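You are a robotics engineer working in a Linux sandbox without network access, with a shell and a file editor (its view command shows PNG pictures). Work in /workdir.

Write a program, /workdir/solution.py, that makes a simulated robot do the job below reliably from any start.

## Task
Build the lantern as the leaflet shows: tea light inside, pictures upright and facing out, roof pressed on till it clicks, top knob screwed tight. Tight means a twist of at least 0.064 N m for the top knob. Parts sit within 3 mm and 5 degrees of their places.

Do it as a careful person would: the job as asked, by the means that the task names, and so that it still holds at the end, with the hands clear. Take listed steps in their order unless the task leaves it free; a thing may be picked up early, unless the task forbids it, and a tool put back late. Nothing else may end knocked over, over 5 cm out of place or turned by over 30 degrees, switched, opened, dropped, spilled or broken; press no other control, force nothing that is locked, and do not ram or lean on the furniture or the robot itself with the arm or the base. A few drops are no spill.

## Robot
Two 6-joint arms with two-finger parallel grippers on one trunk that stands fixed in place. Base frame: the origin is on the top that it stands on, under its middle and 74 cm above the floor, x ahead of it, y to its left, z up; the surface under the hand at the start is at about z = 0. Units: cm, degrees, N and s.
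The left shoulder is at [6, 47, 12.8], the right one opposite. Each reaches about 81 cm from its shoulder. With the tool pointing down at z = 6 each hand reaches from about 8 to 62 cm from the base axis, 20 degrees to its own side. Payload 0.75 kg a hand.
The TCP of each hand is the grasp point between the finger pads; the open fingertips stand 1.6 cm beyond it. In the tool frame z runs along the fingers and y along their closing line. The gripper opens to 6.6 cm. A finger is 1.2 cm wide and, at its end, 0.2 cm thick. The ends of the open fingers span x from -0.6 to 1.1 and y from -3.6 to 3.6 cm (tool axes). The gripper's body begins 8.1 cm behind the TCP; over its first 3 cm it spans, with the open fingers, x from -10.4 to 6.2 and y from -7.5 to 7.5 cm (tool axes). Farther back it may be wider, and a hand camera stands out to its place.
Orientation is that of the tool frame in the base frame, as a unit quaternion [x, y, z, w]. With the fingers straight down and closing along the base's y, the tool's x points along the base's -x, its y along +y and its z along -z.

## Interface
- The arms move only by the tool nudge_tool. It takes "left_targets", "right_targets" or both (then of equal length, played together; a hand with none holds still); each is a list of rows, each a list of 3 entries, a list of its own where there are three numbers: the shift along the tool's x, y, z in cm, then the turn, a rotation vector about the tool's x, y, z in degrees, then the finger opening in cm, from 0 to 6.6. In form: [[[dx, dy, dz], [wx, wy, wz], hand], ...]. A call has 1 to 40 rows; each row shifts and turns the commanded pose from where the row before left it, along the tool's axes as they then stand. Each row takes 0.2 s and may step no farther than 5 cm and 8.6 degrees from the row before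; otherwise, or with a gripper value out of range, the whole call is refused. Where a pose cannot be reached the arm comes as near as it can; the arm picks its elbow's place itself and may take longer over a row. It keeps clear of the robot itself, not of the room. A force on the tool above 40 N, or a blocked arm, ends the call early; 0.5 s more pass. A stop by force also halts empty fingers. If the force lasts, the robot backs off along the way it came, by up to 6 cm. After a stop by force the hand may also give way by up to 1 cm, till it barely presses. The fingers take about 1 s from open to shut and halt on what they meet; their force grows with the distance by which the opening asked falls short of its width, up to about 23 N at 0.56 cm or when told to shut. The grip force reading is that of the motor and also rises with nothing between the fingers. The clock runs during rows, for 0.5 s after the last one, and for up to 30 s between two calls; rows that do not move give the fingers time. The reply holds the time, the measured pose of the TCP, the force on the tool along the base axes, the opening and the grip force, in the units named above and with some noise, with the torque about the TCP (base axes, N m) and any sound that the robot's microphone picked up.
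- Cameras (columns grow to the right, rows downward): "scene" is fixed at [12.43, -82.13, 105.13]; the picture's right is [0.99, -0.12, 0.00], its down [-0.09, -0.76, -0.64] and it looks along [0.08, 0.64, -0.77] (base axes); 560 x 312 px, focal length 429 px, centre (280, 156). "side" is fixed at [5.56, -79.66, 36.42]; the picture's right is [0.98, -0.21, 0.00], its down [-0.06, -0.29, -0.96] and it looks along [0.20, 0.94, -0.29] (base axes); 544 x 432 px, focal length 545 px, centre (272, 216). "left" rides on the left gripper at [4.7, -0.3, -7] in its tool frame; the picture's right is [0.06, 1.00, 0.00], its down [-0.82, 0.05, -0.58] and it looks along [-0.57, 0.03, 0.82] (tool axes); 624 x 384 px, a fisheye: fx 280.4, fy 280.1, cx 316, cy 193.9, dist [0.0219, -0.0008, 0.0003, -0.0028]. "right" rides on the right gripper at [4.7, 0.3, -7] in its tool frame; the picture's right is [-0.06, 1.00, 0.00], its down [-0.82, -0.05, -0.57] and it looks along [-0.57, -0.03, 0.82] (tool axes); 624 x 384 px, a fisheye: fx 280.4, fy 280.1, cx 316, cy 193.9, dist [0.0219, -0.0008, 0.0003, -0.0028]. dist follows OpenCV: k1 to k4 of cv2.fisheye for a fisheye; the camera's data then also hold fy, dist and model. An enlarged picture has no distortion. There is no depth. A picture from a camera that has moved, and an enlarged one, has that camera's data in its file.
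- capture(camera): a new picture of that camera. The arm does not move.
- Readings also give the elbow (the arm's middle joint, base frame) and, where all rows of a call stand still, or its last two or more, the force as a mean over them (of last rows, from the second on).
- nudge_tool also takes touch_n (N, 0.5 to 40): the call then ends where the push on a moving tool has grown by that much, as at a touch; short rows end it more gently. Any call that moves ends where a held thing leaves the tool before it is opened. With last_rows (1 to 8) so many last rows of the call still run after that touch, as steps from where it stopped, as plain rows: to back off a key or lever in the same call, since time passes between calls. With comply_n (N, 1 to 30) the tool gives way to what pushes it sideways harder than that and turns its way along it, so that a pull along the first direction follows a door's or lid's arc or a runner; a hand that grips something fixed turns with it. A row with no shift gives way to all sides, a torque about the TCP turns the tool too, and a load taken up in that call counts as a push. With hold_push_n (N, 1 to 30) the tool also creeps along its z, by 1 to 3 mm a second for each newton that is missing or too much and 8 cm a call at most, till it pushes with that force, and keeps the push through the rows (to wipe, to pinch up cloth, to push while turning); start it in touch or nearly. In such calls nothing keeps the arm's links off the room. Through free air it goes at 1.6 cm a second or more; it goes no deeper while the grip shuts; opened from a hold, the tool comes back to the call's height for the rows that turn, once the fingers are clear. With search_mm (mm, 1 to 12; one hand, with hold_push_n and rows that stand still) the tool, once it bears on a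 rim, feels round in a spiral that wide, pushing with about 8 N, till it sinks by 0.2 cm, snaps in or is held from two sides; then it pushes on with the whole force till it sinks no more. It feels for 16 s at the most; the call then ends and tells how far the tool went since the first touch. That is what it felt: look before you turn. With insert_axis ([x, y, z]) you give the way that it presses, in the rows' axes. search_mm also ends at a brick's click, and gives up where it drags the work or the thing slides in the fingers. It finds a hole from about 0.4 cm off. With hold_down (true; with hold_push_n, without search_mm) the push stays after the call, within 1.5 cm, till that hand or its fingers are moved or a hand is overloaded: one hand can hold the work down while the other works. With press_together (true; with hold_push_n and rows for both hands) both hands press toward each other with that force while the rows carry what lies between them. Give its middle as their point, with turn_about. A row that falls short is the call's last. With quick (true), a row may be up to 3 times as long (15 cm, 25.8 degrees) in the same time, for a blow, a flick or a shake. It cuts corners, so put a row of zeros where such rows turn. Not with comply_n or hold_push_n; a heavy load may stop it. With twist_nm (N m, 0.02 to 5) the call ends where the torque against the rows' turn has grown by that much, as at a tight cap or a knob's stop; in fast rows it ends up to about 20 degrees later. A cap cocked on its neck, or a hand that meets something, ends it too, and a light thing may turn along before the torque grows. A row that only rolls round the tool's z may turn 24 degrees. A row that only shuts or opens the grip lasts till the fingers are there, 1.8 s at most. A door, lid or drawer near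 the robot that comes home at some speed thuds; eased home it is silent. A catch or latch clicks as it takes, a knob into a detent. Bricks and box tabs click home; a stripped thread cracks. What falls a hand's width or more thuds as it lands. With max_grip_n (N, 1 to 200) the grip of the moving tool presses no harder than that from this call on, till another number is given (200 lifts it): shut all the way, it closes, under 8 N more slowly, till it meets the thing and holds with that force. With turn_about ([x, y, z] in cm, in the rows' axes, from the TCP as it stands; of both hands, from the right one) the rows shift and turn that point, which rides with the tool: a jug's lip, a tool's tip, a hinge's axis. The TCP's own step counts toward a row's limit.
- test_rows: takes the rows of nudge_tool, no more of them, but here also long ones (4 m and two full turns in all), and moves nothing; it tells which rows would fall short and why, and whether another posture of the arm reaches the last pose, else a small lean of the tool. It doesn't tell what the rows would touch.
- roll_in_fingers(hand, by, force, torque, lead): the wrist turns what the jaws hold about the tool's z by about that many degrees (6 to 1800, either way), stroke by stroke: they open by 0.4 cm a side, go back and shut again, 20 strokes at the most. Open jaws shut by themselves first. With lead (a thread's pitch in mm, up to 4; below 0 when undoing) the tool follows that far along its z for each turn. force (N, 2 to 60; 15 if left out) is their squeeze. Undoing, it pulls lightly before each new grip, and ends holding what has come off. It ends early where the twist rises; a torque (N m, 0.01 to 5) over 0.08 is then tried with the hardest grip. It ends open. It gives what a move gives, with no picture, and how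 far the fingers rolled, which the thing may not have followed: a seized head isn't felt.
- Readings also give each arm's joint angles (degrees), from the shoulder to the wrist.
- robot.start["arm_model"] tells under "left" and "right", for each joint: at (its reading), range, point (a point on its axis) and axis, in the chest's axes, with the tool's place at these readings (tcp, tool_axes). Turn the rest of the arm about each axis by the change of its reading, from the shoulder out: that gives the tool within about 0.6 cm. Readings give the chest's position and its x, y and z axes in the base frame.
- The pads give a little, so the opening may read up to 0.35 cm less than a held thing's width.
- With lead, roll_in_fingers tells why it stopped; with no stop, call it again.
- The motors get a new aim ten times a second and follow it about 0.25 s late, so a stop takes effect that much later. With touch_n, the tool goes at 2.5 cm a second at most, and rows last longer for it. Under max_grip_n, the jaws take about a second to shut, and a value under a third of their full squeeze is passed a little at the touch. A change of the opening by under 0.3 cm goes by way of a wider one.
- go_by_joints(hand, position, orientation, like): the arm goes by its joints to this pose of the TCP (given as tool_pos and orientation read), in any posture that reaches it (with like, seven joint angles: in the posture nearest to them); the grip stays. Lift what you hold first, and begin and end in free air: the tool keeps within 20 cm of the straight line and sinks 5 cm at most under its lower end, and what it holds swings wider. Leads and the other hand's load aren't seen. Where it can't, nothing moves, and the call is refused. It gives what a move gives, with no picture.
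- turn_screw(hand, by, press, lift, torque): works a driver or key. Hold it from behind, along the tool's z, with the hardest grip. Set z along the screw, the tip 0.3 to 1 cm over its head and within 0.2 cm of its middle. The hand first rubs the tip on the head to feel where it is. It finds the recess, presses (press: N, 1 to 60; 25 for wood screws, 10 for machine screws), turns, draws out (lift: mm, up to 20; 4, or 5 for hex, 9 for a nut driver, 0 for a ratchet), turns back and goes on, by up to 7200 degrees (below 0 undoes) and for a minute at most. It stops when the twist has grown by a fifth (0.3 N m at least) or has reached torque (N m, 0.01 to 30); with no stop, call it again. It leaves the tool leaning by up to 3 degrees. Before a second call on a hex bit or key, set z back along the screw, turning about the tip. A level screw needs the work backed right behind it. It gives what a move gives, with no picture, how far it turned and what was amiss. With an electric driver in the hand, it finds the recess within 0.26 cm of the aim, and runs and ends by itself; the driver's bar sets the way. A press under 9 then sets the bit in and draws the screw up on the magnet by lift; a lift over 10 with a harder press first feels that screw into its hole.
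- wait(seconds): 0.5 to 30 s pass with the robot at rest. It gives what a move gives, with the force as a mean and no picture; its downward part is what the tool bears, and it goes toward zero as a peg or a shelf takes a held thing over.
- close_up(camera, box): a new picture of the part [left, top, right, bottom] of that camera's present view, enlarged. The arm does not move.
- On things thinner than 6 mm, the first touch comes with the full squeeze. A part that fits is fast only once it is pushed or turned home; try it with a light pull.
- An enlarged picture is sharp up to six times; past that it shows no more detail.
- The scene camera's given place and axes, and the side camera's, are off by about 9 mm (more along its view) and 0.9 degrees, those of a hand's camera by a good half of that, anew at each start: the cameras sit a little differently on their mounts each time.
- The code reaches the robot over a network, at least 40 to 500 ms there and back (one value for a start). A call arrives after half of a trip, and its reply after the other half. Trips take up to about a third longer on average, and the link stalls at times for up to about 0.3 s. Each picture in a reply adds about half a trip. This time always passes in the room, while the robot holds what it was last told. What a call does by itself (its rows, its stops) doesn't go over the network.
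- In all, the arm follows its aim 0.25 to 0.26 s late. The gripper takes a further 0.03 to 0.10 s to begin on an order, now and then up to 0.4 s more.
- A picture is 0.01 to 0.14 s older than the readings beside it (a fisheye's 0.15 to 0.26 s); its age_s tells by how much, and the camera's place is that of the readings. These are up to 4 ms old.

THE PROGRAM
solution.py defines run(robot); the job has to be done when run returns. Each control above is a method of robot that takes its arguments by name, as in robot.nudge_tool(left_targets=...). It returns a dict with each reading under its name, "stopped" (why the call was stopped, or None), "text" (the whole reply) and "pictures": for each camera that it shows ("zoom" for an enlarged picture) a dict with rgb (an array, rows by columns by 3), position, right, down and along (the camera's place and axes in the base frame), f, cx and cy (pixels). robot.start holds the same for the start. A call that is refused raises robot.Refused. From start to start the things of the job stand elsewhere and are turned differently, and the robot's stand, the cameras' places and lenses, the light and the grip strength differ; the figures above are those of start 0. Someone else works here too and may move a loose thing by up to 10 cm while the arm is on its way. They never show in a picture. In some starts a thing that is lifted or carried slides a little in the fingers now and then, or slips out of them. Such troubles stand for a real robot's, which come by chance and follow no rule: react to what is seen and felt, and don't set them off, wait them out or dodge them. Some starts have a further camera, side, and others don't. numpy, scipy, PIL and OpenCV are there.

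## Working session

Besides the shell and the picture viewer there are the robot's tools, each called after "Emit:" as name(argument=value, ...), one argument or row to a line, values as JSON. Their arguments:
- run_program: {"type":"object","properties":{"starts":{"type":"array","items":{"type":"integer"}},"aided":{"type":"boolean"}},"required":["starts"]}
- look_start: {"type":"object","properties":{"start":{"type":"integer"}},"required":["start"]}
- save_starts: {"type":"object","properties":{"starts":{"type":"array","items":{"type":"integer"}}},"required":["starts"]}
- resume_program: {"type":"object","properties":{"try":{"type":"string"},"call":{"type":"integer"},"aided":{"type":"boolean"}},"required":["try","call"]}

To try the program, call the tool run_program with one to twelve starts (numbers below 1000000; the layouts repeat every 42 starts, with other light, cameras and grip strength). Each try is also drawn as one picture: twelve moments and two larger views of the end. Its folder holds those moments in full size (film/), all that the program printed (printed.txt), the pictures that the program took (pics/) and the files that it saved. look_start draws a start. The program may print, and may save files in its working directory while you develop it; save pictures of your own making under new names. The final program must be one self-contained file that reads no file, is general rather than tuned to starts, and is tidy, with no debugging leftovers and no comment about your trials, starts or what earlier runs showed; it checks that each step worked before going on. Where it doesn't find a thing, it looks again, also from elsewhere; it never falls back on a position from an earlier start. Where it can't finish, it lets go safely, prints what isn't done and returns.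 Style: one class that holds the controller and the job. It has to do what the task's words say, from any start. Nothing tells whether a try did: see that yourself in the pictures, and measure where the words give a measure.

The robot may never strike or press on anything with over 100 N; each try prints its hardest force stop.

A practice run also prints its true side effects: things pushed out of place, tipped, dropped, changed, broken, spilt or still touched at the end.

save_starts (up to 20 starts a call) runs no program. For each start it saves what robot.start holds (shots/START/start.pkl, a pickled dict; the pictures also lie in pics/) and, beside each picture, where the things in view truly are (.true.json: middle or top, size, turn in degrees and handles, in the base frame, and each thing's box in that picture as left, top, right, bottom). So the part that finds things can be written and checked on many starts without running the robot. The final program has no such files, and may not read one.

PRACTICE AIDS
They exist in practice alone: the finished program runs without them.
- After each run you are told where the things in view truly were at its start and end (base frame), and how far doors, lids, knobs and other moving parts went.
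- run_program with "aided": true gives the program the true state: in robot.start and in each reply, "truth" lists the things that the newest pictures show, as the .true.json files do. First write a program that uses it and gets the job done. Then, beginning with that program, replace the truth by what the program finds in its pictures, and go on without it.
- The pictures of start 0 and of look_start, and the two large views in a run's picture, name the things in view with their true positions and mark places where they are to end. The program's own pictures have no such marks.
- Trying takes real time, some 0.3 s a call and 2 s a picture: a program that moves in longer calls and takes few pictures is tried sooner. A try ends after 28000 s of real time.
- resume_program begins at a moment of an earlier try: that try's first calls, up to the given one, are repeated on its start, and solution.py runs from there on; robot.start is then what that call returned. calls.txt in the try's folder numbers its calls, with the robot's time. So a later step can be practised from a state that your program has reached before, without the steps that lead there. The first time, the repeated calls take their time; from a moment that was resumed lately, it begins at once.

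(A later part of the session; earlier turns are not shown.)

Emit:
run_program(
  starts=[1,2,5,18],
  aided=true,
)

```text
start 1: the program ran to its end; ended at 1114 s after 667 calls; force stops 0; side effects: none; picture: runs/027_start1/film.png
truly, at the start (base frame, cm): electric tea light middle [34.5, -7.6, 2.0], turned 9.0 degrees; picture panel middle [24.5, 20.0, 4.4], turned -90.0 degrees; picture panel middle [24.5, 10.0, 4.4], turned -90.0 degrees; picture panel middle [24.5, -20.0, 4.4], turned -90.0 degrees; picture panel middle [24.5, -30.0, 4.4], turned -90.0 degrees; lantern roof middle [6.4, 19.8, 2.8], turned 121.0 degrees; top knob middle [33.4, -29.6, 1.7], turned 24.0 degrees; lantern frame middle [19.5, -5.0, 5.1], turned -90.0 degrees; leaflet middle [52.2, -4.3, 13.3], turned -102.0 degrees
truly, at the end (base frame, cm): electric tea light middle [19.4, -4.9, 3.8], turned 9.0 degrees; picture panel middle [15.7, -5.0, 5.8], turned -91.0 degrees; picture panel middle [19.5, -1.2, 5.8], turned 179.0 degrees; picture panel middle [19.4, -8.8, 5.8], turned -1.0 degrees; picture panel middle [23.2, -5.0, 5.8], turned 89.0 degrees; lantern roof middle [19.5, -5.0, 11.9], turned 0.0 degrees; top knob middle [19.5, -5.0, 15.4], turned -127.0 degrees; lantern frame middle [19.5, -5.0, 5.1], turned -91.0 degrees; filament spool middle [56.5, 49.0, 3.3], turned 36.0 degrees; stock carton middle [56.5, -59.0, 5.5], turned -85.0 degrees
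k sup 0.62 n 116 chi 1 [-0.01 -0.01  0.02 -0.   -0.04  0.05]
   m[637] l f783 roof      ok sup 0.91 n 193 chi 3 [ 0.01 -0.01  0.01  0.04  0.1   0.09]
   m[637] l f783 top knob  ok sup 0.77 n 218 chi 0 [-0.05 -0.03 -0.   -0.24  0.69 -1.61]
   W[637] top knob True [-0.05 -0.02  0.2   0.22 -0.01 -0.31] hand [-0.06  0.06  1.85] [ -1.18   0.19 -57.28]
## [638] stroke knob [-0.    0.04  4.75  0.04 -0.08] tips [-0.08  0.08  5.04] lag [-0.17 -0.05  0.36]
     twists 3 6 5 3 3 4 5 2 0 5 2 1 3 -2 1 5 -1 5 2 7 13 11 13 tips [-0.01 -0.07  5.01] tight True
   TRUE top knob [19.5, -5.0, 15.4] yaw -127.0 tilt 0
    st[664]  1.00 off [-0.04 -0.12  0.74 -0.56  0.16  0.01] lag [-0.01  0.07  0.6 ] F [-1.3, -3.3, -3.8] 3.94
    st[665]  4.00 off [ 0.07 -0.    4.21 -0.55  0.38 -0.2 ] lag [-0.1   0.03  1.13] F [0.2, 0.8, -4.2] 3.94
== checkpoint s9 call 665 clock 1102.4
   TRUE electric tea light [19.4, -4.9, 3.8] yaw 9.0 tilt 0
   TRUE picture panel [15.7, -5.0, 5.8] yaw -91.0 tilt 0
   TRUE picture panel [19.5, -1.2, 5.8] yaw 179.0 tilt 0
   TRUE picture panel [19.4, -8.8, 5.8] yaw -1.0 tilt 0
   TRUE picture panel [23.2, -5.0, 5.8] yaw 89.0 tilt 0
   TRUE lantern roof [19.5, -5.0, 11.9] yaw 0.0 tilt 0
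   TRUE top knob [19.5, -5.0, 15.4] yaw -127.0 tilt 0
   TRUE lantern frame [19.5, -5.0, 5.1] yaw -91.0 tilt 0
Done.
    nest [18.99 -5.1  -0.05  0.01  0.   -0.05] [0.1  0.09 0.02]
    frame [18.97 -5.14 -0.05 -0.02  0.06  0.01] [0.1  0.09 0.02]
    rack [24.07 14.93  0.03 -0.09  0.04 -0.11] [0.1  0.09 0.02]
    rack [ 23.95 -25.11   0.02  -0.    -0.11  -0.14] [0.11 0.09 0.02]
    panel [19.01 -1.27  1.73  0.03  0.06 89.76] [0.11 0.11 0.04] 2.1 0.31
    panel [ 15.15  -5.11   1.73   0.09   0.03 179.86] [0.11 0.11 0.04] 3.5 0.42
    panel [22.87 -5.13  1.72 -0.02  0.06 -0.15] [0.11 0.11 0.04] 3.6 0.52
    panel [ 18.98  -8.93   1.73  -0.06   0.03 -90.23] [0.11 0.12 0.04] 3.3 0.48
    tea light [19.04 -5.11  1.73 -0.02  0.06 -0.16] [0.11 0.11 0.04]
    roof [ 18.99  -5.11   9.1   -0.09  -0.14 -89.74] [0.08 0.1  0.02]
    top knob [  19.03   -5.1    13.85   -0.03   -0.32 -155.87] [0.09 0.08 0.03]
    leaflet [ 44.25  -2.75   0.     0.     0.   -13.  ] [1.   1.   0.02]
    left [-0.71 -1.37  0.23  2.    1.01  5.01] [ 0.    0.46 -0.07  0.84  0.09 -0.  ] [ 0.01  0.   -0.   -0.02  0.01  0.02] [ 4.97 -0.13 -8.12]
    right [ 0.17 -0.76  0.51  0.21  0.91  3.14] [ 0.    0.4  -0.55  0.54 -0.02 -0.  ] [-0.  0. -0. -0.  0. -0.] [ 4.62 -0.3  -6.66]
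calls 667 pictures 102 cpu 35 clock 1113.5

start 2: the program ran to its end; ended at 992 s after 643 calls; force stops 0; side effects: none; picture: runs/027_start2/film.png
truly, at the start (base frame, cm): electric tea light middle [37.2, 17.8, 2.0], turned -179.0 degrees; picture panel middle [29.5, 30.0, 4.4], turned -90.0 degrees; picture panel middle [29.5, 20.0, 4.4], turned -90.0 degrees; picture panel middle [29.5, -10.0, 4.4], turned -90.0 degrees; picture panel middle [29.5, -20.0, 4.4], turned -90.0 degrees; lantern roof middle [20.5, 36.9, 2.8], turned -34.0 degrees; top knob middle [8.3, 10.6, 1.7], turned 176.0 degrees; lantern frame middle [24.5, 5.0, 5.1], turned -90.0 degrees; leaflet middle [54.9, 13.4, 13.3], turned -90.0 degrees; filament spool middle [61.5, 59.0, 3.3], turned 36.0 degrees
truly, at the end (base frame, cm): electric tea light middle [24.5, 5.0, 3.8], turned 180.0 degrees; picture panel middle [24.4, 8.9, 5.8], turned 180.0 degrees; picture panel middle [28.2, 5.1, 5.8], turned 90.0 degrees; picture panel middle [24.5, 1.3, 5.8], turned 0.0 degrees; picture panel middle [20.6, 5.1, 5.8], turned -90.0 degrees; lantern roof middle [24.5, 5.0, 12.0], turned 0.0 degrees; top knob middle [24.5, 5.0, 15.6], turned -138.0 degrees; lantern frame middle [24.5, 5.1, 5.1], turned -90.0 degrees; leaflet middle [54.9, 13.4, 13.3], turned -90.0 degrees; stock carton middle [61.5, -49.0, 5.5], turned -85.0 degrees
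2  0.01]
   m[614] r f782 frame     ok sup 0.90 n 104 chi 1 [-0.01  0.   -0.01 -0.08 -0.05  0.  ]
   m[614] r f782 roof      ok sup 0.94 n 197 chi 10 [-0.    0.04  0.02 -0.02 -0.06 -0.04]
   m[614] r f782 top knob  ok sup 0.87 n 132 chi 5 [ 0.02  0.03 -0.05 -0.16  0.15 -0.05]
   W[614] top knob True [-0.11  0.07  0.27 -0.21  0.08 -0.14] hand [-0.    0.02  1.96] [ -0.79   1.23 -57.28]
## [615] stroke knob [-0.01  0.01  4.74 -0.11  0.17] tips [ 0.03 -0.04  5.13] lag [-0.13 -0.07  0.37]
     twists 6 5 3 4 0 2 4 2 2 4 3 1 3 3 3 2 5 6 10 12 13 15 tips [ 0.01 -0.04  5.23] tight True
   TRUE top knob [24.5, 5.0, 15.6] yaw -138.0 tilt 0
    st[640]  1.00 off [-0.01  0.08  0.72  0.21  0.09 -0.06] lag [-0.15 -0.11  0.55] F [-2.8, 6.2, -4.1] 3.99
    st[641]  4.00 off [-0.04  0.06  4.5   0.21  0.1  -0.34] lag [-0.12 -0.13  0.77] F [-2.2, 4.9, -3.8] 3.99
== checkpoint s9 call 641 clock 982.1
   TRUE electric tea light [24.5, 5.0, 3.8] yaw 180.0 tilt 0
   TRUE picture panel [24.4, 8.9, 5.8] yaw 180.0 tilt 0
   TRUE picture panel [28.2, 5.1, 5.8] yaw 90.0 tilt 0
   TRUE picture panel [24.5, 1.3, 5.8] yaw 0.0 tilt 0
   TRUE picture panel [20.6, 5.1, 5.8] yaw -90.0 tilt 0
   TRUE lantern roof [24.5, 5.0, 12.0] yaw 0.0 tilt 0
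   TRUE top knob [24.5, 5.0, 15.6] yaw -138.0 tilt 0
   TRUE lantern frame [24.5, 5.1, 5.1] yaw -90.0 tilt 0
Done.
    nest [24.2   4.8  -0.01  0.1  -0.21 -0.43] [0.1  0.09 0.02]
    frame [24.31  4.92 -0.04  0.04 -0.07 -0.54] [0.1  0.09 0.02]
    rack [29.36 24.78  0.02 -0.09 -0.06 -0.54] [0.1  0.1  0.02]
    rack [ 29.1  -15.22   0.01   0.02   0.11  -0.37] [0.12 0.1  0.02]
    panel [28.1   4.8   1.75  0.04 -0.07 -0.37] [0.12 0.11 0.04] 4.2 0.56
    panel [24.26  8.66  1.75 -0.02 -0.09 89.57] [0.11 0.12 0.04] 4.4 0.56
    panel [ 20.42   4.81   1.74  -0.11  -0.07 179.48] [0.12 0.11 0.04] 4.0 0.39
    panel [ 24.19   0.95   1.74   0.09  -0.02 -90.53] [0.11 0.12 0.04] 4.7 0.57
    tea light [24.24  4.83  1.74  0.04 -0.07 -0.43] [0.12 0.11 0.04]
    roof [24.23  4.83  9.19  0.07 -0.31 -0.5 ] [0.1  0.09 0.02]
    top knob [24.19  4.83 13.93 -0.23 -0.14 70.3 ] [0.09 0.1  0.03]
    leaflet [45.   13.75  0.    0.    0.   -1.  ] [1.   1.   0.02]
    left [ 1.3  -0.12  0.12 -1.8  -0.57  1.8 ] [ 0.    0.22 -0.52 -0.1  -0.21 -0.  ] [-0. -0.  0. -0. -0.  0.] [ 4.89 -0.67 -6.97]
    right [ 1.83  1.48  0.29 -5.7   0.88 -0.1 ] [ 0.   -0.82 -0.64  0.25  0.6  -0.  ] [ 0.    0.02 -0.   -0.01  0.01  0.01] [ 4.72 -0.3  -7.42]
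calls 643 pictures 93 cpu 32 clock 991.9

start 5: the program ran to its end; ended at 1164 s after 669 calls; force stops 0; side effects: none; picture: runs/027_start5/film.png
truly, at the start (base frame, cm): electric tea light middle [31.7, -11.1, 2.0], turned 72.0 degrees; picture panel middle [24.5, 25.0, 4.4], turned -90.0 degrees; picture panel middle [24.5, 15.0, 4.4], turned -90.0 degrees; picture panel middle [24.5, -15.0, 4.4], turned -90.0 degrees; picture panel middle [24.5, -25.0, 4.4], turned -90.0 degrees; lantern roof middle [10.2, 30.4, 2.8], turned 113.0 degrees; top knob middle [29.6, 5.8, 1.7], turned 61.0 degrees; lantern frame middle [19.5, 0.0, 5.1], turned -90.0 degrees; leaflet middle [46.6, -0.3, 13.3], turned -92.0 degrees; stock carton middle [56.5, -54.0, 5.5], turned -85.0 degrees
truly, at the end (base frame, cm): electric tea light middle [19.6, 0.1, 3.8], turned 42.0 degrees; picture panel middle [19.6, 3.8, 5.8], turned 179.0 degrees; picture panel middle [23.3, -0.1, 5.8], turned 89.0 degrees; picture panel middle [19.5, -3.8, 5.8], turned -1.0 degrees; picture panel middle [15.7, 0.1, 5.8], turned -91.0 degrees; lantern roof middle [19.5, 0.0, 12.0], turned 179.0 degrees; top knob middle [19.5, 0.0, 15.6], turned -98.0 degrees; stock carton middle [56.5, -54.0, 5.5], turned -85.0 degrees; filament spool middle [56.5, 54.0, 3.3], turned 36.0 degrees
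 -0.05]
   m[639] r f799 frame     ok sup 0.85 n 111 chi 1 [-0.    0.01  0.01 -0.03 -0.01  0.14]
   m[639] r f799 roof      ok sup 0.83 n 194 chi 7 [-0.    0.03  0.01 -0.08  0.05  0.17]
   m[639] r f799 top knob  ok sup 0.73 n 229 chi 0 [-0.11  0.06  0.08 -0.47 -1.27 -1.55]
   W[639] top knob True [-0.04 -0.    0.26  0.13  0.26 -0.93] hand [-0.03  0.06  1.91] [  0.66   0.23 -57.29]
## [640] stroke knob [ 0.   -0.    4.76 -0.11  0.12] tips [ 0.04 -0.06  5.13] lag [-0.26  0.15  0.11]
     twists 6 5 6 3 2 4 1 5 4 5 5 2 5 5 4 5 4 6 11 11 13 10 14 tips [-0.05  0.06  5.37] tight True
   TRUE top knob [19.5, 0.0, 15.6] yaw -98.0 tilt 0
    st[666]  1.00 off [-0.06  0.08  0.65  0.25 -0.04  0.18] lag [-0.24 -0.    0.24] F [-2.8, 7.8, -3.7] 3.94
    st[667]  4.00 off [-0.07  0.02  5.26 -0.56 -0.15  0.06] lag [-0.19  0.01 -0.36] F [-3.9, 12.4, -5.2] 3.94
== checkpoint s9 call 667 clock 1153.4
   TRUE electric tea light [19.6, 0.1, 3.8] yaw 42.0 tilt 0
   TRUE picture panel [19.6, 3.8, 5.8] yaw 179.0 tilt 0
   TRUE picture panel [23.3, -0.1, 5.8] yaw 89.0 tilt 0
   TRUE picture panel [19.5, -3.8, 5.8] yaw -1.0 tilt 0
   TRUE picture panel [15.7, 0.1, 5.8] yaw -91.0 tilt 0
   TRUE lantern roof [19.5, 0.0, 12.0] yaw 179.0 tilt 0
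   TRUE top knob [19.5, 0.0, 15.6] yaw -98.0 tilt 0
   TRUE lantern frame [19.5, 0.0, 5.1] yaw -91.0 tilt 0
Done.
    nest [18.93 -0.06 -0.02  0.17 -0.26 -0.48] [0.1  0.1  0.02]
    frame [19.    0.04 -0.01  0.08 -0.07 -0.63] [0.1  0.1  0.02]
    rack [24.06 19.95  0.01 -0.   -0.05 -0.42] [0.11 0.11 0.02]
    rack [ 23.85 -20.11   0.    -0.04   0.06  -0.23] [0.12 0.1  0.02]
    panel [22.82 -0.09  1.77  0.08 -0.07 -0.48] [0.12 0.11 0.04] 4.3 0.61
    panel [19.04  3.79  1.77  0.01 -0.12 89.48] [0.11 0.12 0.04] 3.5 0.53
    panel [ 15.18  -0.     1.76  -0.11  -0.12 179.48] [0.12 0.11 0.04] 3.5 0.55
    panel [ 18.95  -3.83   1.76   0.12   0.01 -90.59] [0.11 0.12 0.04] 4.2 0.64
    tea light [18.96 -0.05  1.77  0.08 -0.07 -0.55] [0.12 0.11 0.04]
    roof [18.96 -0.    9.18  0.06  0.13 -0.99] [0.1  0.09 0.02]
    top knob [18.97 -0.01 13.94  0.02  0.2  59.68] [0.09 0.1  0.03]
    leaflet [36.  -0.5  0.   0.   0.  -1. ] [1.   1.   0.02]
    left [ 1.94 -0.01  0.54 -3.25 -0.72  0.33] [ 0.    0.22 -0.62  0.65 -0.09 -0.  ] [-0.  0. -0.  0. -0. -0.] [ 4.59 -0.4  -6.62]
    right [-0.79  0.28  0.53  1.41  2.12  2.6 ] [ 0.   -0.42 -0.44  0.77 -0.01 -0.  ] [ 0.   -0.01 -0.01  0.01  0.   -0.  ] [ 3.8   0.17 -6.1 ]
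calls 669 pictures 97 cpu 35 clock 1163.8

start 18: the program ran to its end; ended at 1062 s after 676 calls; force stops 0; side effects: none; picture: runs/027_start18/film.png
truly, at the start (base frame, cm): electric tea light middle [33.6, 29.9, 2.0], turned 67.0 degrees; picture panel middle [24.5, 40.0, 4.4], turned -90.0 degrees; picture panel middle [24.5, 30.0, 4.4], turned -90.0 degrees; picture panel middle [24.5, 0.0, 4.4], turned -90.0 degrees; picture panel middle [24.5, -10.0, 4.4], turned -90.0 degrees; lantern roof middle [-1.9, 25.2, 2.8], turned 23.0 degrees; top knob middle [33.0, -9.4, 1.7], turned 38.0 degrees; stock carton middle [56.5, -39.0, 5.5], turned -85.0 degrees; lantern frame middle [19.5, 15.0, 5.1], turned -90.0 degrees; leaflet middle [49.1, 14.4, 13.3], turned -88.0 degrees
truly, at the end (base frame, cm): electric tea light middle [19.4, 15.0, 3.8], turned 69.0 degrees; picture panel middle [19.4, 18.9, 5.8], turned 180.0 degrees; picture panel middle [23.2, 15.1, 5.8], turned 90.0 degrees; picture panel middle [19.4, 11.3, 5.8], turned 0.0 degrees; picture panel middle [15.6, 15.1, 5.8], turned -90.0 degrees; lantern roof middle [19.5, 15.0, 12.0], turned 0.0 degrees; top knob middle [19.5, 15.0, 15.6], turned 114.0 degrees; lantern frame middle [19.4, 15.1, 5.1], turned -90.0 degrees; leaflet middle [49.1, 14.4, 13.3], turned -88.0 degrees; stock carton middle [56.5, -39.0, 5.5], turned -85.0 degrees
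1]
   m[647] r f758 frame     ok sup 0.94 n 104 chi 0 [ 0.    0.    0.   -0.    0.04  0.02]
   m[647] r f758 roof      ok sup 0.96 n 201 chi 2 [-0.01  0.02  0.01 -0.02  0.01  0.07]
   m[647] r f758 top knob  ok sup 0.70 n 226 chi 0 [ 0.06  0.01 -0.07 -0.14 -1.28  1.64]
   W[647] top knob True [-0.1  -0.02  0.31 -0.02  0.26  0.03] hand [-0.01 -0.01  1.96] [ -0.4    1.2  -57.28]
## [648] stroke knob [-0.01 -0.    4.72 -0.26  0.25] tips [ 0.   -0.02  5.13] lag [-0.07 -0.15  0.05]
     twists 1 7 2 3 0 5 5 5 3 3 -1 5 6 3 6 4 6 5 6 15 13 14 tips [ 0.11 -0.    5.19] tight True
   TRUE top knob [19.5, 15.0, 15.6] yaw 114.0 tilt 0
    st[673]  1.00 off [-0.13  0.1   0.44  0.74  0.33 -0.12] lag [-0.09 -0.24  0.55] F [0.3, 1.6, -4.4] 4.02
    st[674]  4.00 off [-0.12 -0.11  4.25  0.5   0.33 -0.07] lag [-0.02 -0.09  0.75] F [0.9, -1.2, -5.0] 4.02
== checkpoint s9 call 674 clock 1052.3
   TRUE electric tea light [19.4, 15.0, 3.8] yaw 69.0 tilt 0
   TRUE picture panel [19.4, 18.9, 5.8] yaw 180.0 tilt 0
   TRUE picture panel [23.2, 15.1, 5.8] yaw 90.0 tilt 0
   TRUE picture panel [19.4, 11.3, 5.8] yaw 0.0 tilt 0
   TRUE picture panel [15.6, 15.1, 5.8] yaw -90.0 tilt 0
   TRUE lantern roof [19.5, 15.0, 12.0] yaw 0.0 tilt 0
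   TRUE top knob [19.5, 15.0, 15.6] yaw 114.0 tilt 0
   TRUE lantern frame [19.4, 15.1, 5.1] yaw -90.0 tilt 0
Done.
    nest [19.74 14.57 -0.03 -0.02 -0.26  0.45] [0.11 0.1  0.02]
    frame [19.75 14.72 -0.03 -0.01 -0.09  0.76] [0.11 0.1  0.02]
    rack [24.64 34.67  0.02 -0.02 -0.05  0.49] [0.13 0.1  0.02]
    rack [24.89 -5.43 -0.    0.06  0.03  0.5 ] [0.12 0.11 0.02]
    panel [23.57 14.61  1.75 -0.01 -0.09  0.47] [0.13 0.12 0.04] 3.8 0.52
    panel [19.71 18.41  1.75 -0.08 -0.06 90.43] [0.12 0.13 0.04] 3.4 0.41
    panel [  15.87   14.52    1.74    0.14   -0.02 -179.52] [0.13 0.12 0.04] 4.5 0.58
    panel [ 19.76  10.73   1.75   0.06  -0.08 -89.53] [0.12 0.13 0.04] 3.7 0.48
    tea light [19.75 14.58  1.75 -0.01 -0.09  0.47] [0.13 0.12 0.04]
    roof [19.71 14.63  9.25  0.07 -0.06  0.38] [0.11 0.1  0.02]
    top knob [19.7  14.62 13.97 -0.23  0.15 66.57] [0.1  0.11 0.03]
    leaflet [40.5  13.75  0.    0.    0.    3.  ] [1.   1.   0.02]
    left [-1.91 -0.62  0.22  5.5  -0.83 -2.27] [ 0.    0.14 -0.04  0.13 -0.32 -0.  ] [-0.  0. -0.  0. -0. -0.] [ 5.28 -0.08 -7.04]
    right [-0.2  -1.01  1.23  1.1  -2.34  1.85] [ 0.   -0.08  0.24  0.92  0.57  0.  ] [ 0.   -0.01 -0.01  0.04  0.01 -0.04] [ 4.47 -0.2  -6.27]
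calls 676 pictures 97 cpu 39 clock 1062.3
```

```bash
cd /workdir; for s in 1 2 5 18; do echo "=== $s"; grep -E "^##|Setback|heard|twists|TRUE top knob|route spare|== check" runs/027_start$s/printed.txt | grep -v "line_up" | awk '/TRUE top knob/{if(p!~/twists/){p=$0;next}} {print;p=$0}' | cut -c1-170; done
```

```text
=== 1
== checkpoint s0 call 0 clock 0.0
## [0] look_out left [14. 14. 25.]
## [2] look_out left [26. 16. 22.]
## [4] look_out left [28. 26. 23.]
## [6] look_out left [16. 28. 26.]
## [8] look_out right [ 14. -14.  25.]
## [10] look_out right [ 26. -16.  22.]
## [12] look_out right [ 28. -26.  23.]
## [14] look_out right [ 16. -28.  26.]
## [16] look_out left [20. 26. 24.]
## [19] look_out right [ 20. -26.  24.]
## [22] look_out left [24. 34. 24.]
## [25] look_out right [ 24. -34.  24.]
## [28] look_out left [16. 14. 24.]
== checkpoint s1 call 30 clock 105.5
## [30] grasp tea light right at [34.15 -8.73 -0.   -0.    0.    0.  ] grip [  0.35   0.     2.36   0.   180.     0.  ]
## [70] leave [-0.02  0.12  0.09  0.19 -0.02  0.11]
== checkpoint s2 call 73 clock 170.8
## [73] grasp panel right at [ 23.87 -30.4    0.4    0.25  -0.13 179.46] grip [  0.     0.65   7.96 127.28 127.28  -0.  ]
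## [119] leave [-0.02 -0.04  0.14  0.01  0.15 -0.11]
== checkpoint s3 call 122 clock 251.2
## [122] grasp panel right at [ 23.84 -20.3    0.41   0.46  -0.18 179.78] grip [  0.     0.65   7.96 127.28 127.28  -0.  ]
## [170] leave [ 0.04  0.05  0.12 -0.11  0.11 -0.19]
== checkpoint s4 call 173 clock 332.1
## [173] grasp panel left at [ 23.95   9.8    0.42   0.52   0.18 179.75] grip [  0.     0.65   7.96 127.28 127.28  -0.  ]
## [223] leave [-0.02 -0.09 -0.01 -0.   -0.02  0.33]
== checkpoint s5 call 226 clock 417.7
## [226] grasp panel left at [ 24.03  19.91   0.43   0.5    0.23 179.96] grip [   0.     -0.87    7.99 -123.13  123.13    8.61]
## [274] leave [-0.15  0.03  0.07 -0.08  0.02  0.16]
== checkpoint s6 call 277 clock 494.9
## [277] grasp roof left at [ 6.01 19.7   0.    0.   -0.03 31.18] grip [  0.07   0.     4.7    0.   170.     0.  ]
Setback: the roof is not where it was
== checkpoint b286 call 286 clock 516.0
## [290] grasp roof left at [ 8.56 27.12  0.   -0.01 -0.01 27.42] grip [  0.07   0.     4.7    0.   170.     0.  ]
  [324] nudge_tool: None heard: snap
## [331] leave [-0.05 -0.01 -0.01 -0.1   0.08 -0.57]
== checkpoint s7 call 334 clock 586.7
## [334] grasp top knob right at [ 32.93 -29.69   0.    -0.01  -0.     0.  ] grip [  0.1    0.     1.86   0.   180.     0.  ]
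## [371] stroke knob [-0.04  0.05  5.4  -0.4   0.89] tips [-0.02  0.01  5.56] lag [-0.15 -0.23 -0.64]
     twists 6 4 2 4 6 3 0 3 8 6 3 6 6 3 3 3 2 4 0 2 -1 4 5 3 4 0 6 1 tips [0.19 0.06 5.13] tight False
   TRUE top knob [19.5, -5.0, 16.1] yaw -50.0 tilt 0
== checkpoint s8 call 401 clock 691.2
## [409] stroke knob [-0.    0.04  5.3   0.17  0.13] tips [0.19 0.02 4.87] lag [-0.12  0.14  0.24]
     twists 1 0 6 -1 3 2 1 0 6 7 0 -1 3 3 3 2 2 3 5 0 1 -1 3 3 5 1 -1 5 tips [0.13 0.02 4.65] tight False
   TRUE top knob [19.4, -5.0, 16.0] yaw 30.0 tilt 0
## [447] stroke knob [-0.01  0.05  5.19  0.08  0.04] tips [0.06 0.1  5.  ] lag [-0.16  0.13  0.4 ]
     twists -1 4 -1 3 -4 1 0 1 1 4 3 3 2 4 0 5 2 2 2 3 -1 0 4 -2 8 5 4 4 tips [0.02 0.02 4.88] tight False
   TRUE top knob [19.5, -5.0, 15.9] yaw 111.0 tilt 0
## [485] stroke knob [-0.01  0.05  5.1   0.1  -0.03] tips [-0.12  0.17  5.13] lag [-0.26 -0.09  0.29]
     twists -2 3 5 6 4 2 0 2 3 3 4 -1 4 0 0 1 6 -1 2 5 1 3 7 -1 4 2 8 tips [0.02 0.01 5.01] tight False
   TRUE top knob [19.5, -5.1, 15.8] yaw -160.0 tilt 0
## [522] stroke knob [-0.01  0.05  5.02  0.1  -0.05] tips [-0.05  0.06  5.12] lag [-0.13 -0.04  0.25]
     twists 6 4 0 2 3 -1 3 8 3 4 2 1 4 3 4 10 2 0 6 0 1 4 1 0 3 6 0 -1 4 4 tips [-0.02  0.06  5.05] tight False
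   TRUE top knob [19.5, -5.0, 15.7] yaw -73.0 tilt 0
## [562] stroke knob [-0.01  0.04  4.92  0.07 -0.14] tips [-0.02  0.08  5.08] lag [-0.17 -0.04  0.32]
     twists 4 2 1 -2 2 5 3 4 2 5 3 4 3 2 5 -1 0 -2 2 6 3 2 2 -1 1 1 2 4 tips [-0.02 -0.01  4.99] tight False
   TRUE top knob [19.5, -5.0, 15.6] yaw 7.0 tilt 0
## [600] stroke knob [-0.02  0.04  4.84 -0.06 -0.15] tips [-0.1   0.06  5.05] lag [-0.2  -0.04  0.32]
     twists 2 2 1 0 0 7 0 1 3 2 2 2 2 7 5 0 2 5 -1 3 2 -1 0 1 7 4 6 1 tips [0.05 0.   4.97] tight False
   TRUE top knob [19.4, -5.1, 15.5] yaw 87.0 tilt 0
## [638] stroke knob [-0.    0.04  4.75  0.04 -0.08] tips [-0.08  0.08  5.04] lag [-0.17 -0.05  0.36]
     twists 3 6 5 3 3 4 5 2 0 5 2 1 3 -2 1 5 -1 5 2 7 13 11 13 tips [-0.01 -0.07  5.01] tight True
   TRUE top knob [19.5, -5.0, 15.4] yaw -127.0 tilt 0
== checkpoint s9 call 665 clock 1102.4
=== 2
== checkpoint s0 call 0 clock 0.0
## [0] look_out left [14. 14. 25.]
## [2] look_out left [26. 16. 22.]
## [4] look_out left [28. 26. 23.]
## [6] look_out left [16. 28. 26.]
## [8] look_out right [ 14. -14.  25.]
## [10] look_out right [ 26. -16.  22.]
## [12] look_out right [ 28. -26.  23.]
## [14] look_out right [ 16. -28.  26.]
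== checkpoint s1 call 16 clock 48.8
## [16] grasp tea light left at [36.77 17.61  0.    0.   -0.    0.  ] grip [  0.35   0.     2.36   0.   180.     0.  ]
## [58] leave [ 0.03 -0.02  0.08 -0.12  0.14 -0.18]
== checkpoint s2 call 61 clock 114.9
## [61] grasp panel left at [ 29.04  19.85   0.42   0.04   0.19 179.58] grip [  0.     0.65   7.96 127.28 127.28  -0.  ]
## [114] leave [-0.07  0.05  0.27  0.03 -0.04  0.03]
== checkpoint s3 call 117 clock 198.3
## [117] grasp panel left at [ 29.08  29.73   0.41  -0.13   0.1  179.65] grip [  0.     0.65   7.96 127.28 127.28  -0.  ]
## [165] leave [-0.02 -0.04  0.06  0.   -0.03  0.05]
== checkpoint s4 call 168 clock 275.2
## [168] grasp panel right at [ 28.77 -10.29   0.42   0.72  -0.07 179.63] grip [   0.     -0.87    7.99 -123.13  123.13    8.61]
## [214] leave [-0.01 -0.03  0.08 -0.03  0.05  0.28]
== checkpoint s5 call 217 clock 351.8
## [217] grasp panel right at [ 28.89 -20.35   0.41   0.1   -0.02 179.64] grip [  0.     0.87   7.99 123.13 123.13  -8.61]
## [264] leave [-0.01 -0.16 -0.1  -0.34  0.19  0.04]
== checkpoint s6 call 267 clock 425.4
## [267] grasp roof left at [ 20.29  36.68   0.     0.01   0.   -34.81] grip [  0.35   0.     4.56   0.   180.     0.  ]
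  [303] nudge_tool: None heard: snap
## [309] leave [ 0.04 -0.05 -0.02 -0.2  -0.07 -0.07]
== checkpoint s7 call 312 clock 491.8
## [312] grasp top knob left at [ 7.94 10.57  0.   -0.01  0.01 30.  ] grip [  0.1    0.     1.86   0.   180.     0.  ]
  [348] nudge_tool: None heard: pop
## [349] stroke knob [ 0.02 -0.05  5.32 -0.08  0.21] tips [ 0.04 -0.03  5.7 ] lag [ 0.1   0.06 -0.46]
     twists 1 3 3 4 7 5 4 4 -1 3 0 3 7 3 5 3 3 5 4 4 5 4 -1 5 4 2 2 2 tips [0.   0.06 5.52] tight False
   TRUE top knob [24.6, 4.9, 16.0] yaw -63.0 tilt 0
== checkpoint s8 call 379 clock 587.9
## [387] stroke knob [-0.01 -0.01  5.28  0.26  0.06] tips [0.15 0.14 5.04] lag [-0.22 -0.22  0.09]
     twists 5 1 0 4 6 3 5 3 0 2 1 2 4 3 3 2 0 1 4 6 3 0 5 3 3 2 5 -1 tips [-0.09 -0.01  5.03] tight False
   TRUE top knob [24.5, 5.0, 16.1] yaw 17.0 tilt 0
## [425] stroke knob [-0.   -0.    5.22 -0.01  0.22] tips [0.04 0.   4.84] lag [-0.09 -0.12  0.42]
     twists 3 3 5 5 4 3 4 1 0 5 4 3 3 5 5 2 3 5 5 4 4 6 5 4 1 4 2 5 tips [-0.03  0.09  4.95] tight False
   TRUE top knob [24.5, 5.0, 16.0] yaw 98.0 tilt 0
## [463] stroke knob [-0.01  0.01  5.11 -0.14  0.14] tips [ 0.05 -0.02  4.97] lag [-0.13 -0.11  0.5 ]
     twists 2 6 2 3 5 5 1 5 3 2 5 3 2 5 6 3 4 6 2 0 2 3 3 2 3 3 1 3 tips [-0.11  0.01  5.01] tight False
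   TRUE top knob [24.5, 5.0, 15.9] yaw 178.0 tilt 0
## [501] stroke knob [-0.01  0.01  5.   -0.09  0.19] tips [ 0.05 -0.02  5.17] lag [-0.09 -0.14  0.31]
     twists 2 3 6 6 0 4 1 4 3 7 2 2 3 5 1 1 4 1 4 5 6 1 7 2 -2 2 3 4 tips [-0.02 -0.02  5.12] tight False
   TRUE top knob [24.5, 5.0, 15.8] yaw -102.0 tilt 0
## [539] stroke knob [-0.01  0.01  4.92 -0.11  0.23] tips [ 0.03 -0.07  5.18] lag [-0.09 -0.07  0.28]
     twists 5 3 3 7 1 1 4 7 3 2 2 1 2 6 0 1 3 6 3 3 2 2 0 2 0 3 0 0 tips [ 0.03 -0.02  5.17] tight False
   TRUE top knob [24.5, 5.0, 15.7] yaw -21.0 tilt 0
## [577] stroke knob [-0.    0.01  4.82 -0.12  0.27] tips [ 0.   -0.01  5.1 ] lag [-0.07 -0.11  0.38]
     twists 1 6 4 4 5 4 2 1 2 2 8 3 -1 4 4 3 3 3 8 6 2 3 2 1 3 5 5 4 tips [-0.04 -0.03  5.16] tight False
   TRUE top knob [24.5, 5.0, 15.6] yaw 59.0 tilt 0
## [615] stroke knob [-0.01  0.01  4.74 -0.11  0.17] tips [ 0.03 -0.04  5.13] lag [-0.13 -0.07  0.37]
     twists 6 5 3 4 0 2 4 2 2 4 3 1 3 3 3 2 5 6 10 12 13 15 tips [ 0.01 -0.04  5.23] tight True
   TRUE top knob [24.5, 5.0, 15.6] yaw -138.0 tilt 0
== checkpoint s9 call 641 clock 982.1
=== 5
== checkpoint s0 call 0 clock 0.0
## [0] look_out left [14. 14. 25.]
## [2] look_out left [26. 16. 22.]
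## [4] look_out left [28. 26. 23.]
## [6] look_out left [16. 28. 26.]
## [8] look_out right [ 14. -14.  25.]
## [10] look_out right [ 26. -16.  22.]
## [12] look_out right [ 28. -26.  23.]
## [14] look_out right [ 16. -28.  26.]
== checkpoint s1 call 16 clock 51.9
## [16] grasp tea light right at [ 30.93 -11.32  -0.    -0.01   0.01  30.  ] grip [  0.35   0.     2.36   0.   180.     0.  ]
## [56] leave [ 0.08  0.05  0.1   0.09 -0.07 -0.06]
== checkpoint s2 call 59 clock 124.2
## [59] grasp panel left at [ 24.    14.97   0.39   0.57   0.19 179.59] grip [  0.     0.65   7.96 127.28 127.28  -0.  ]
## [104] leave [-0.01  0.09  0.09  0.24 -0.07  0.01]
== checkpoint s3 call 107 clock 209.3
## [107] grasp panel left at [ 23.97  24.96   0.38   0.89   0.07 179.68] grip [  0.     0.65   7.96 127.28 127.28  -0.  ]
## [156] leave [-0.07 -0.01  0.04  0.11  0.15  0.11]
== checkpoint s4 call 159 clock 298.3
## [159] grasp panel right at [ 23.75 -25.07   0.39   0.33   0.25 179.76] grip [  0.     0.65   7.96 127.28 127.28  -0.  ]
## [205] leave [-0.02 -0.05  0.12 -0.15 -0.    0.06]
== checkpoint s5 call 208 clock 377.9
## [208] grasp panel right at [  23.87  -15.15    0.39    0.11   -0.03 -179.99] grip [  0.     0.65   7.96 127.28 127.28  -0.  ]
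## [256] leave [-0.08  0.05 -0.02 -0.11  0.26 -0.08]
== checkpoint s6 call 259 clock 459.3
## [259] grasp roof left at [  9.73  30.65   0.     0.04  -0.   -67.29] grip [  0.35   0.     4.56   0.   180.     0.  ]
  [290] nudge_tool: None heard: snap
## [296] leave [-0.08  0.06  0.27  0.12  0.05 -0.09]
== checkpoint s7 call 299 clock 530.1
## [299] grasp top knob left at [ 29.03   5.7   -0.    -0.    -0.02 165.  ] grip [ -0.17   0.     1.95   0.   170.     0.  ]
## [318] set_down [  8.   9.   0.   0.   0. -60.]
## [340] grasp top knob left at [8. 9. 0. 0. 0. 0.] grip [  0.1    0.     1.86   0.   180.     0.  ]
## [374] stroke knob [-0.02  0.01  5.36 -0.44  0.18] tips [-0.    0.02  5.56] lag [-0.17  0.04 -0.03]
     twists 2 4 4 1 5 4 2 5 4 2 1 3 3 1 5 2 1 6 7 3 4 7 3 7 0 6 4 5 tips [-0.1   0.01  5.45] tight False
   TRUE top knob [19.5, 0.0, 16.1] yaw -22.0 tilt 0
== checkpoint s8 call 404 clock 706.8
## [412] stroke knob [ 0.   -0.01  5.29 -0.17  0.01] tips [-0.    0.01  5.34] lag [-0.19  0.05 -0.03]
     twists 9 -1 3 4 3 5 2 4 1 4 6 4 4 5 5 4 5 3 3 6 4 4 4 5 2 2 3 4 tips [-0.11 -0.03  5.3 ] tight False
   TRUE top knob [19.5, 0.0, 16.0] yaw 59.0 tilt 0
## [450] stroke knob [-0.   -0.    5.2  -0.05  0.08] tips [ 0.02 -0.07  5.2 ] lag [-0.2   0.09  0.04]
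  [459] nudge_tool: None heard: pop
     twists 2 0 3 5 3 4 8 3 1 3 2 4 5 3 4 0 3 2 1 3 3 1 3 4 3 1 2 4 tips [-0.08  0.04  5.18] tight False
   TRUE top knob [19.5, 0.0, 15.9] yaw 139.0 tilt 0
## [488] stroke knob [-0.01 -0.    5.09 -0.03  0.06] tips [-0.01 -0.01  5.19] lag [-0.18  0.06  0.01]
     twists 5 8 4 6 5 6 4 4 5 3 6 2 5 1 -1 6 3 3 8 2 0 6 2 6 0 3 5 3 tips [-0.03  0.01  5.2 ] tight False
   TRUE top knob [19.5, 0.0, 15.9] yaw -140.0 tilt 0
## [526] stroke knob [-0.   -0.01  5.05 -0.07  0.04] tips [-0.   -0.05  5.14] lag [-0.17  0.08 -0.01]
     twists 2 3 7 7 6 3 1 2 2 3 0 3 4 6 1 3 4 3 4 6 6 3 2 5 1 6 3 2 tips [-0.05 -0.08  5.38] tight False
   TRUE top knob [19.4, 0.0, 15.8] yaw -59.0 tilt 0
## [564] stroke knob [-0.01 -0.01  4.95 -0.19  0.1 ] tips [0.05 0.   5.08] lag [-0.23  0.1   0.15]
     twists 4 3 3 3 2 1 0 5 7 4 5 0 4 3 2 2 1 5 5 3 5 3 2 3 5 3 2 3 tips [-0.13  0.04  5.2 ] tight False
   TRUE top knob [19.5, 0.0, 15.7] yaw 21.0 tilt 0
## [602] stroke knob [-0.01 -0.01  4.87 -0.15  0.07] tips [-0.01  0.01  5.16] lag [-0.21  0.03  0.01]
     twists 4 5 3 2 3 2 1 4 2 5 2 4 5 1 3 7 1 2 1 2 3 4 4 2 1 3 2 7 tips [-0.1   0.03  5.31] tight False
   TRUE top knob [19.4, 0.0, 15.6] yaw 102.0 tilt 0
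## [640] stroke knob [ 0.   -0.    4.76 -0.11  0.12] tips [ 0.04 -0.06  5.13] lag [-0.26  0.15  0.11]
     twists 6 5 6 3 2 4 1 5 4 5 5 2 5 5 4 5 4 6 11 11 13 10 14 tips [-0.05  0.06  5.37] tight True
   TRUE top knob [19.5, 0.0, 15.6] yaw -98.0 tilt 0
== checkpoint s9 call 667 clock 1153.4
=== 18
== checkpoint s0 call 0 clock 0.0
## [0] look_out left [14. 14. 25.]
## [2] look_out left [26. 16. 22.]
## [4] look_out left [28. 26. 23.]
## [6] look_out left [16. 28. 26.]
## [8] look_out right [ 14. -14.  25.]
## [10] look_out right [ 26. -16.  22.]
## [12] look_out right [ 28. -26.  23.]
## [14] look_out right [ 16. -28.  26.]
== checkpoint s1 call 16 clock 50.6
## [16] grasp tea light left at [33.56 29.96  0.   -0.01  0.01 -0.  ] grip [  0.35   0.     2.36   0.   180.     0.  ]
## [54] leave [-0.01  0.04  0.03  0.08 -0.09 -0.12]
== checkpoint s2 call 57 clock 112.5
## [57] grasp panel left at [  24.38   29.71    0.41    0.22   -0.17 -179.61] grip [  0.     0.65   7.96 127.28 127.28  -0.  ]
## [103] leave [ 0.01  0.03  0.12  0.04  0.14 -0.14]
== checkpoint s3 call 106 clock 188.3
## [106] grasp panel left at [  24.33   39.78    0.41    0.3    -0.06 -179.6 ] grip [  0.     0.65   7.96 127.28 127.28  -0.  ]
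## [154] leave [-0.04 -0.03  0.14 -0.    0.23 -0.08]
== checkpoint s4 call 157 clock 265.0
## [157] grasp panel left at [  24.48   -0.29    0.41   -0.6     0.11 -179.51] grip [   0.     -0.65    7.96 -127.28  127.28    0.  ]
## [205] leave [-0.02 -0.02  0.07 -0.21  0.1   0.12]
== checkpoint s5 call 208 clock 340.7
## [208] grasp panel left at [  24.66  -10.27    0.41    0.35    0.08 -179.54] grip [  -0.     -1.09    8.   -118.71  118.71   16.68]
## [255] leave [-0.05  0.01  0.14  0.26 -0.    0.01]
== checkpoint s6 call 258 clock 414.2
## [258] grasp roof left at [-1.91 24.56  0.   -0.01  0.01 23.9 ] grip [  0.35   0.     4.56   0.   180.     0.  ]
  [292] nudge_tool: None heard: snap
## [299] leave [ 0.04 -0.03 -0.04  0.26  0.07  0.17]
== checkpoint s7 call 302 clock 484.0
## [302] grasp top knob right at [ 33.39 -10.14  -0.     0.    -0.    -0.  ] grip [  0.1    0.     1.86   0.   180.     0.  ]
## [321] set_down [14. -6.  0.  0.  0.  0.]
## [341] grasp top knob left at [14. -6.  0.  0.  0.  0.] grip [  0.1    0.     1.86   0.   180.     0.  ]
  [378] nudge_tool: None heard: pop
## [381] stroke knob [ 0.   -0.04  5.34 -0.24  0.17] tips [ 0.01 -0.03  5.33] lag [-0.12 -0.01 -0.56]
     twists 4 3 7 1 2 3 2 2 5 6 6 3 2 2 6 2 5 6 8 6 4 1 8 3 4 6 6 2 tips [0.05 0.08 4.95] tight False
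   TRUE top knob [19.5, 15.0, 16.0] yaw -174.0 tilt 0
== checkpoint s8 call 411 clock 646.1
## [419] stroke knob [ 0.   -0.01  5.27 -0.19  0.25] tips [-0.07  0.08  4.89] lag [ 0.02 -0.22  0.13]
     twists 2 6 9 5 8 -2 6 1 3 2 3 4 4 4 -2 2 2 4 -3 2 1 8 0 2 1 3 2 tips [0.02 0.   4.98] tight False
   TRUE top knob [19.5, 15.0, 16.1] yaw -84.0 tilt 0
## [456] stroke knob [-0.   -0.01  5.22 -0.14  0.19] tips [ 0.03 -0.03  4.91] lag [-0.1  -0.07  0.16]
     twists 3 3 3 7 5 6 7 2 3 6 5 0 5 2 2 5 5 5 3 5 2 1 2 6 -1 3 3 5 tips [-0.02  0.03  5.05] tight False
   TRUE top knob [19.5, 15.0, 16.0] yaw -4.0 tilt 0
## [494] stroke knob [-0.   -0.    5.1  -0.25  0.14] tips [0.02 0.   5.03] lag [-0.08 -0.14  0.11]
     twists 3 4 5 7 6 3 1 5 1 4 6 8 0 3 2 5 3 5 3 3 3 3 2 3 4 0 4 3 tips [-0.01 -0.01  5.11] tight False
   TRUE top knob [19.4, 15.0, 15.9] yaw 76.0 tilt 0
## [532] stroke knob [-0.   -0.    5.01 -0.16  0.14] tips [ 0.05 -0.03  5.14] lag [-0.11 -0.13  0.01]
     twists 4 6 4 2 4 6 6 6 7 5 4 5 2 2 3 -2 2 1 3 1 2 5 3 -1 4 3 3 2 tips [-0.02 -0.01  5.11] tight False
   TRUE top knob [19.4, 15.0, 15.8] yaw 157.0 tilt 0
## [570] stroke knob [-0.   -0.01  4.92 -0.22  0.12] tips [ 0.01 -0.05  5.1 ] lag [-0.08 -0.1   0.03]
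     twists 4 6 8 0 5 3 3 6 5 4 0 3 5 1 1 6 5 3 4 3 -1 -1 5 1 2 1 7 -1 tips [-0.01  0.01  5.13] tight False
   TRUE top knob [19.4, 15.0, 15.7] yaw -123.0 tilt 0
## [608] stroke knob [ 0.    0.    4.81 -0.23  0.17] tips [ 0.03 -0.09  5.1 ] lag [-0.1  -0.04  0.07]
     twists 0 9 3 5 3 7 2 1 6 0 1 4 3 7 8 5 7 3 3 1 6 5 7 7 4 3 3 3 0 4 tips [ 0.02 -0.    5.13] tight False
   TRUE top knob [19.4, 15.0, 15.6] yaw -41.0 tilt 0
## [648] stroke knob [-0.01 -0.    4.72 -0.26  0.25] tips [ 0.   -0.02  5.13] lag [-0.07 -0.15  0.05]
     twists 1 7 2 3 0 5 5 5 3 3 -1 5 6 3 6 4 6 5 6 15 13 14 tips [ 0.11 -0.    5.19] tight True
   TRUE top knob [19.5, 15.0, 15.6] yaw 114.0 tilt 0
== checkpoint s9 call 674 clock 1052.3
```

View /workdir/runs/027_start2/film.png

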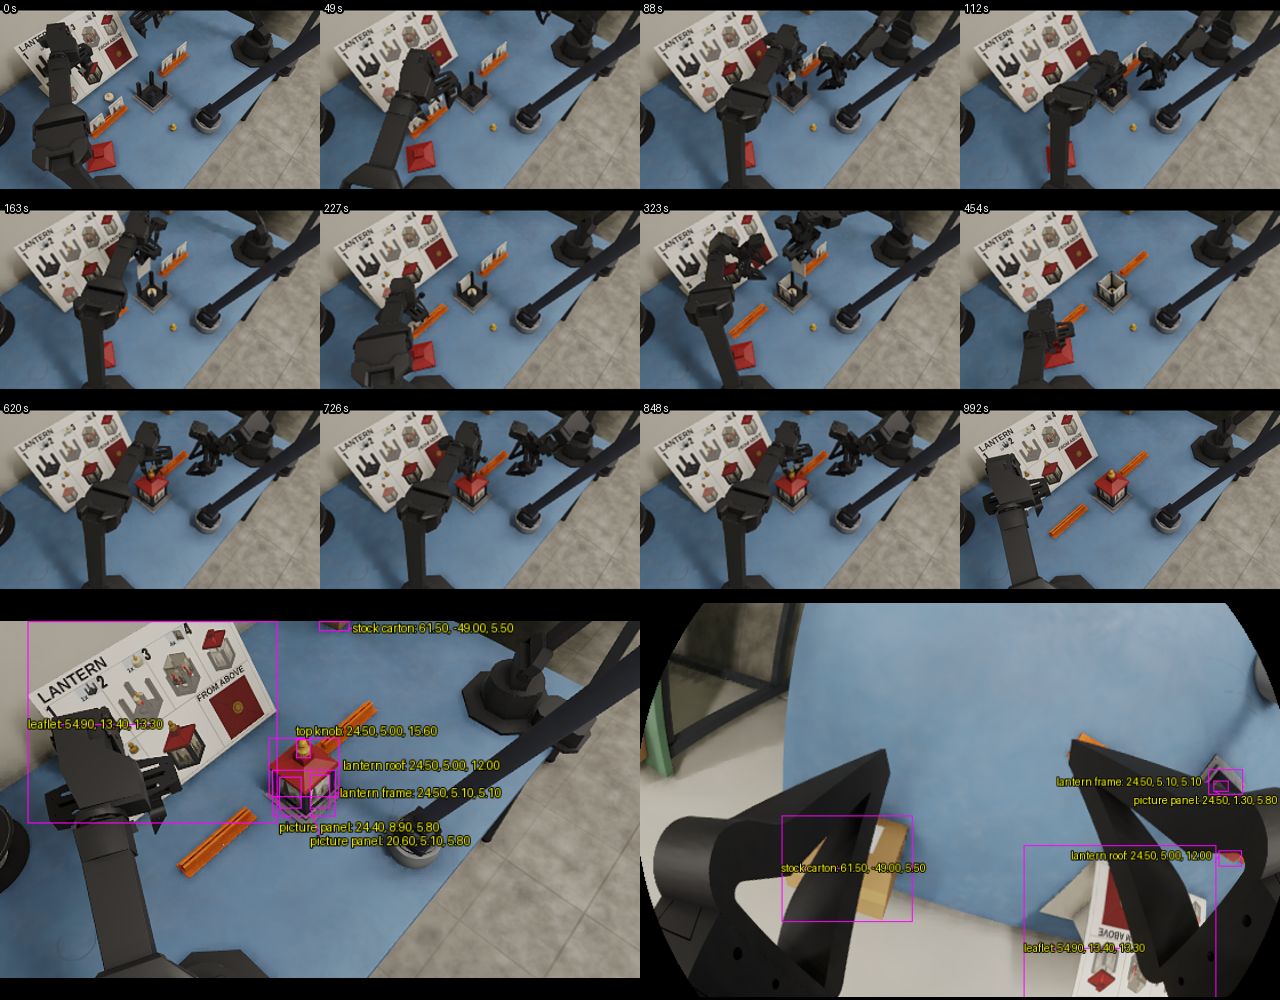

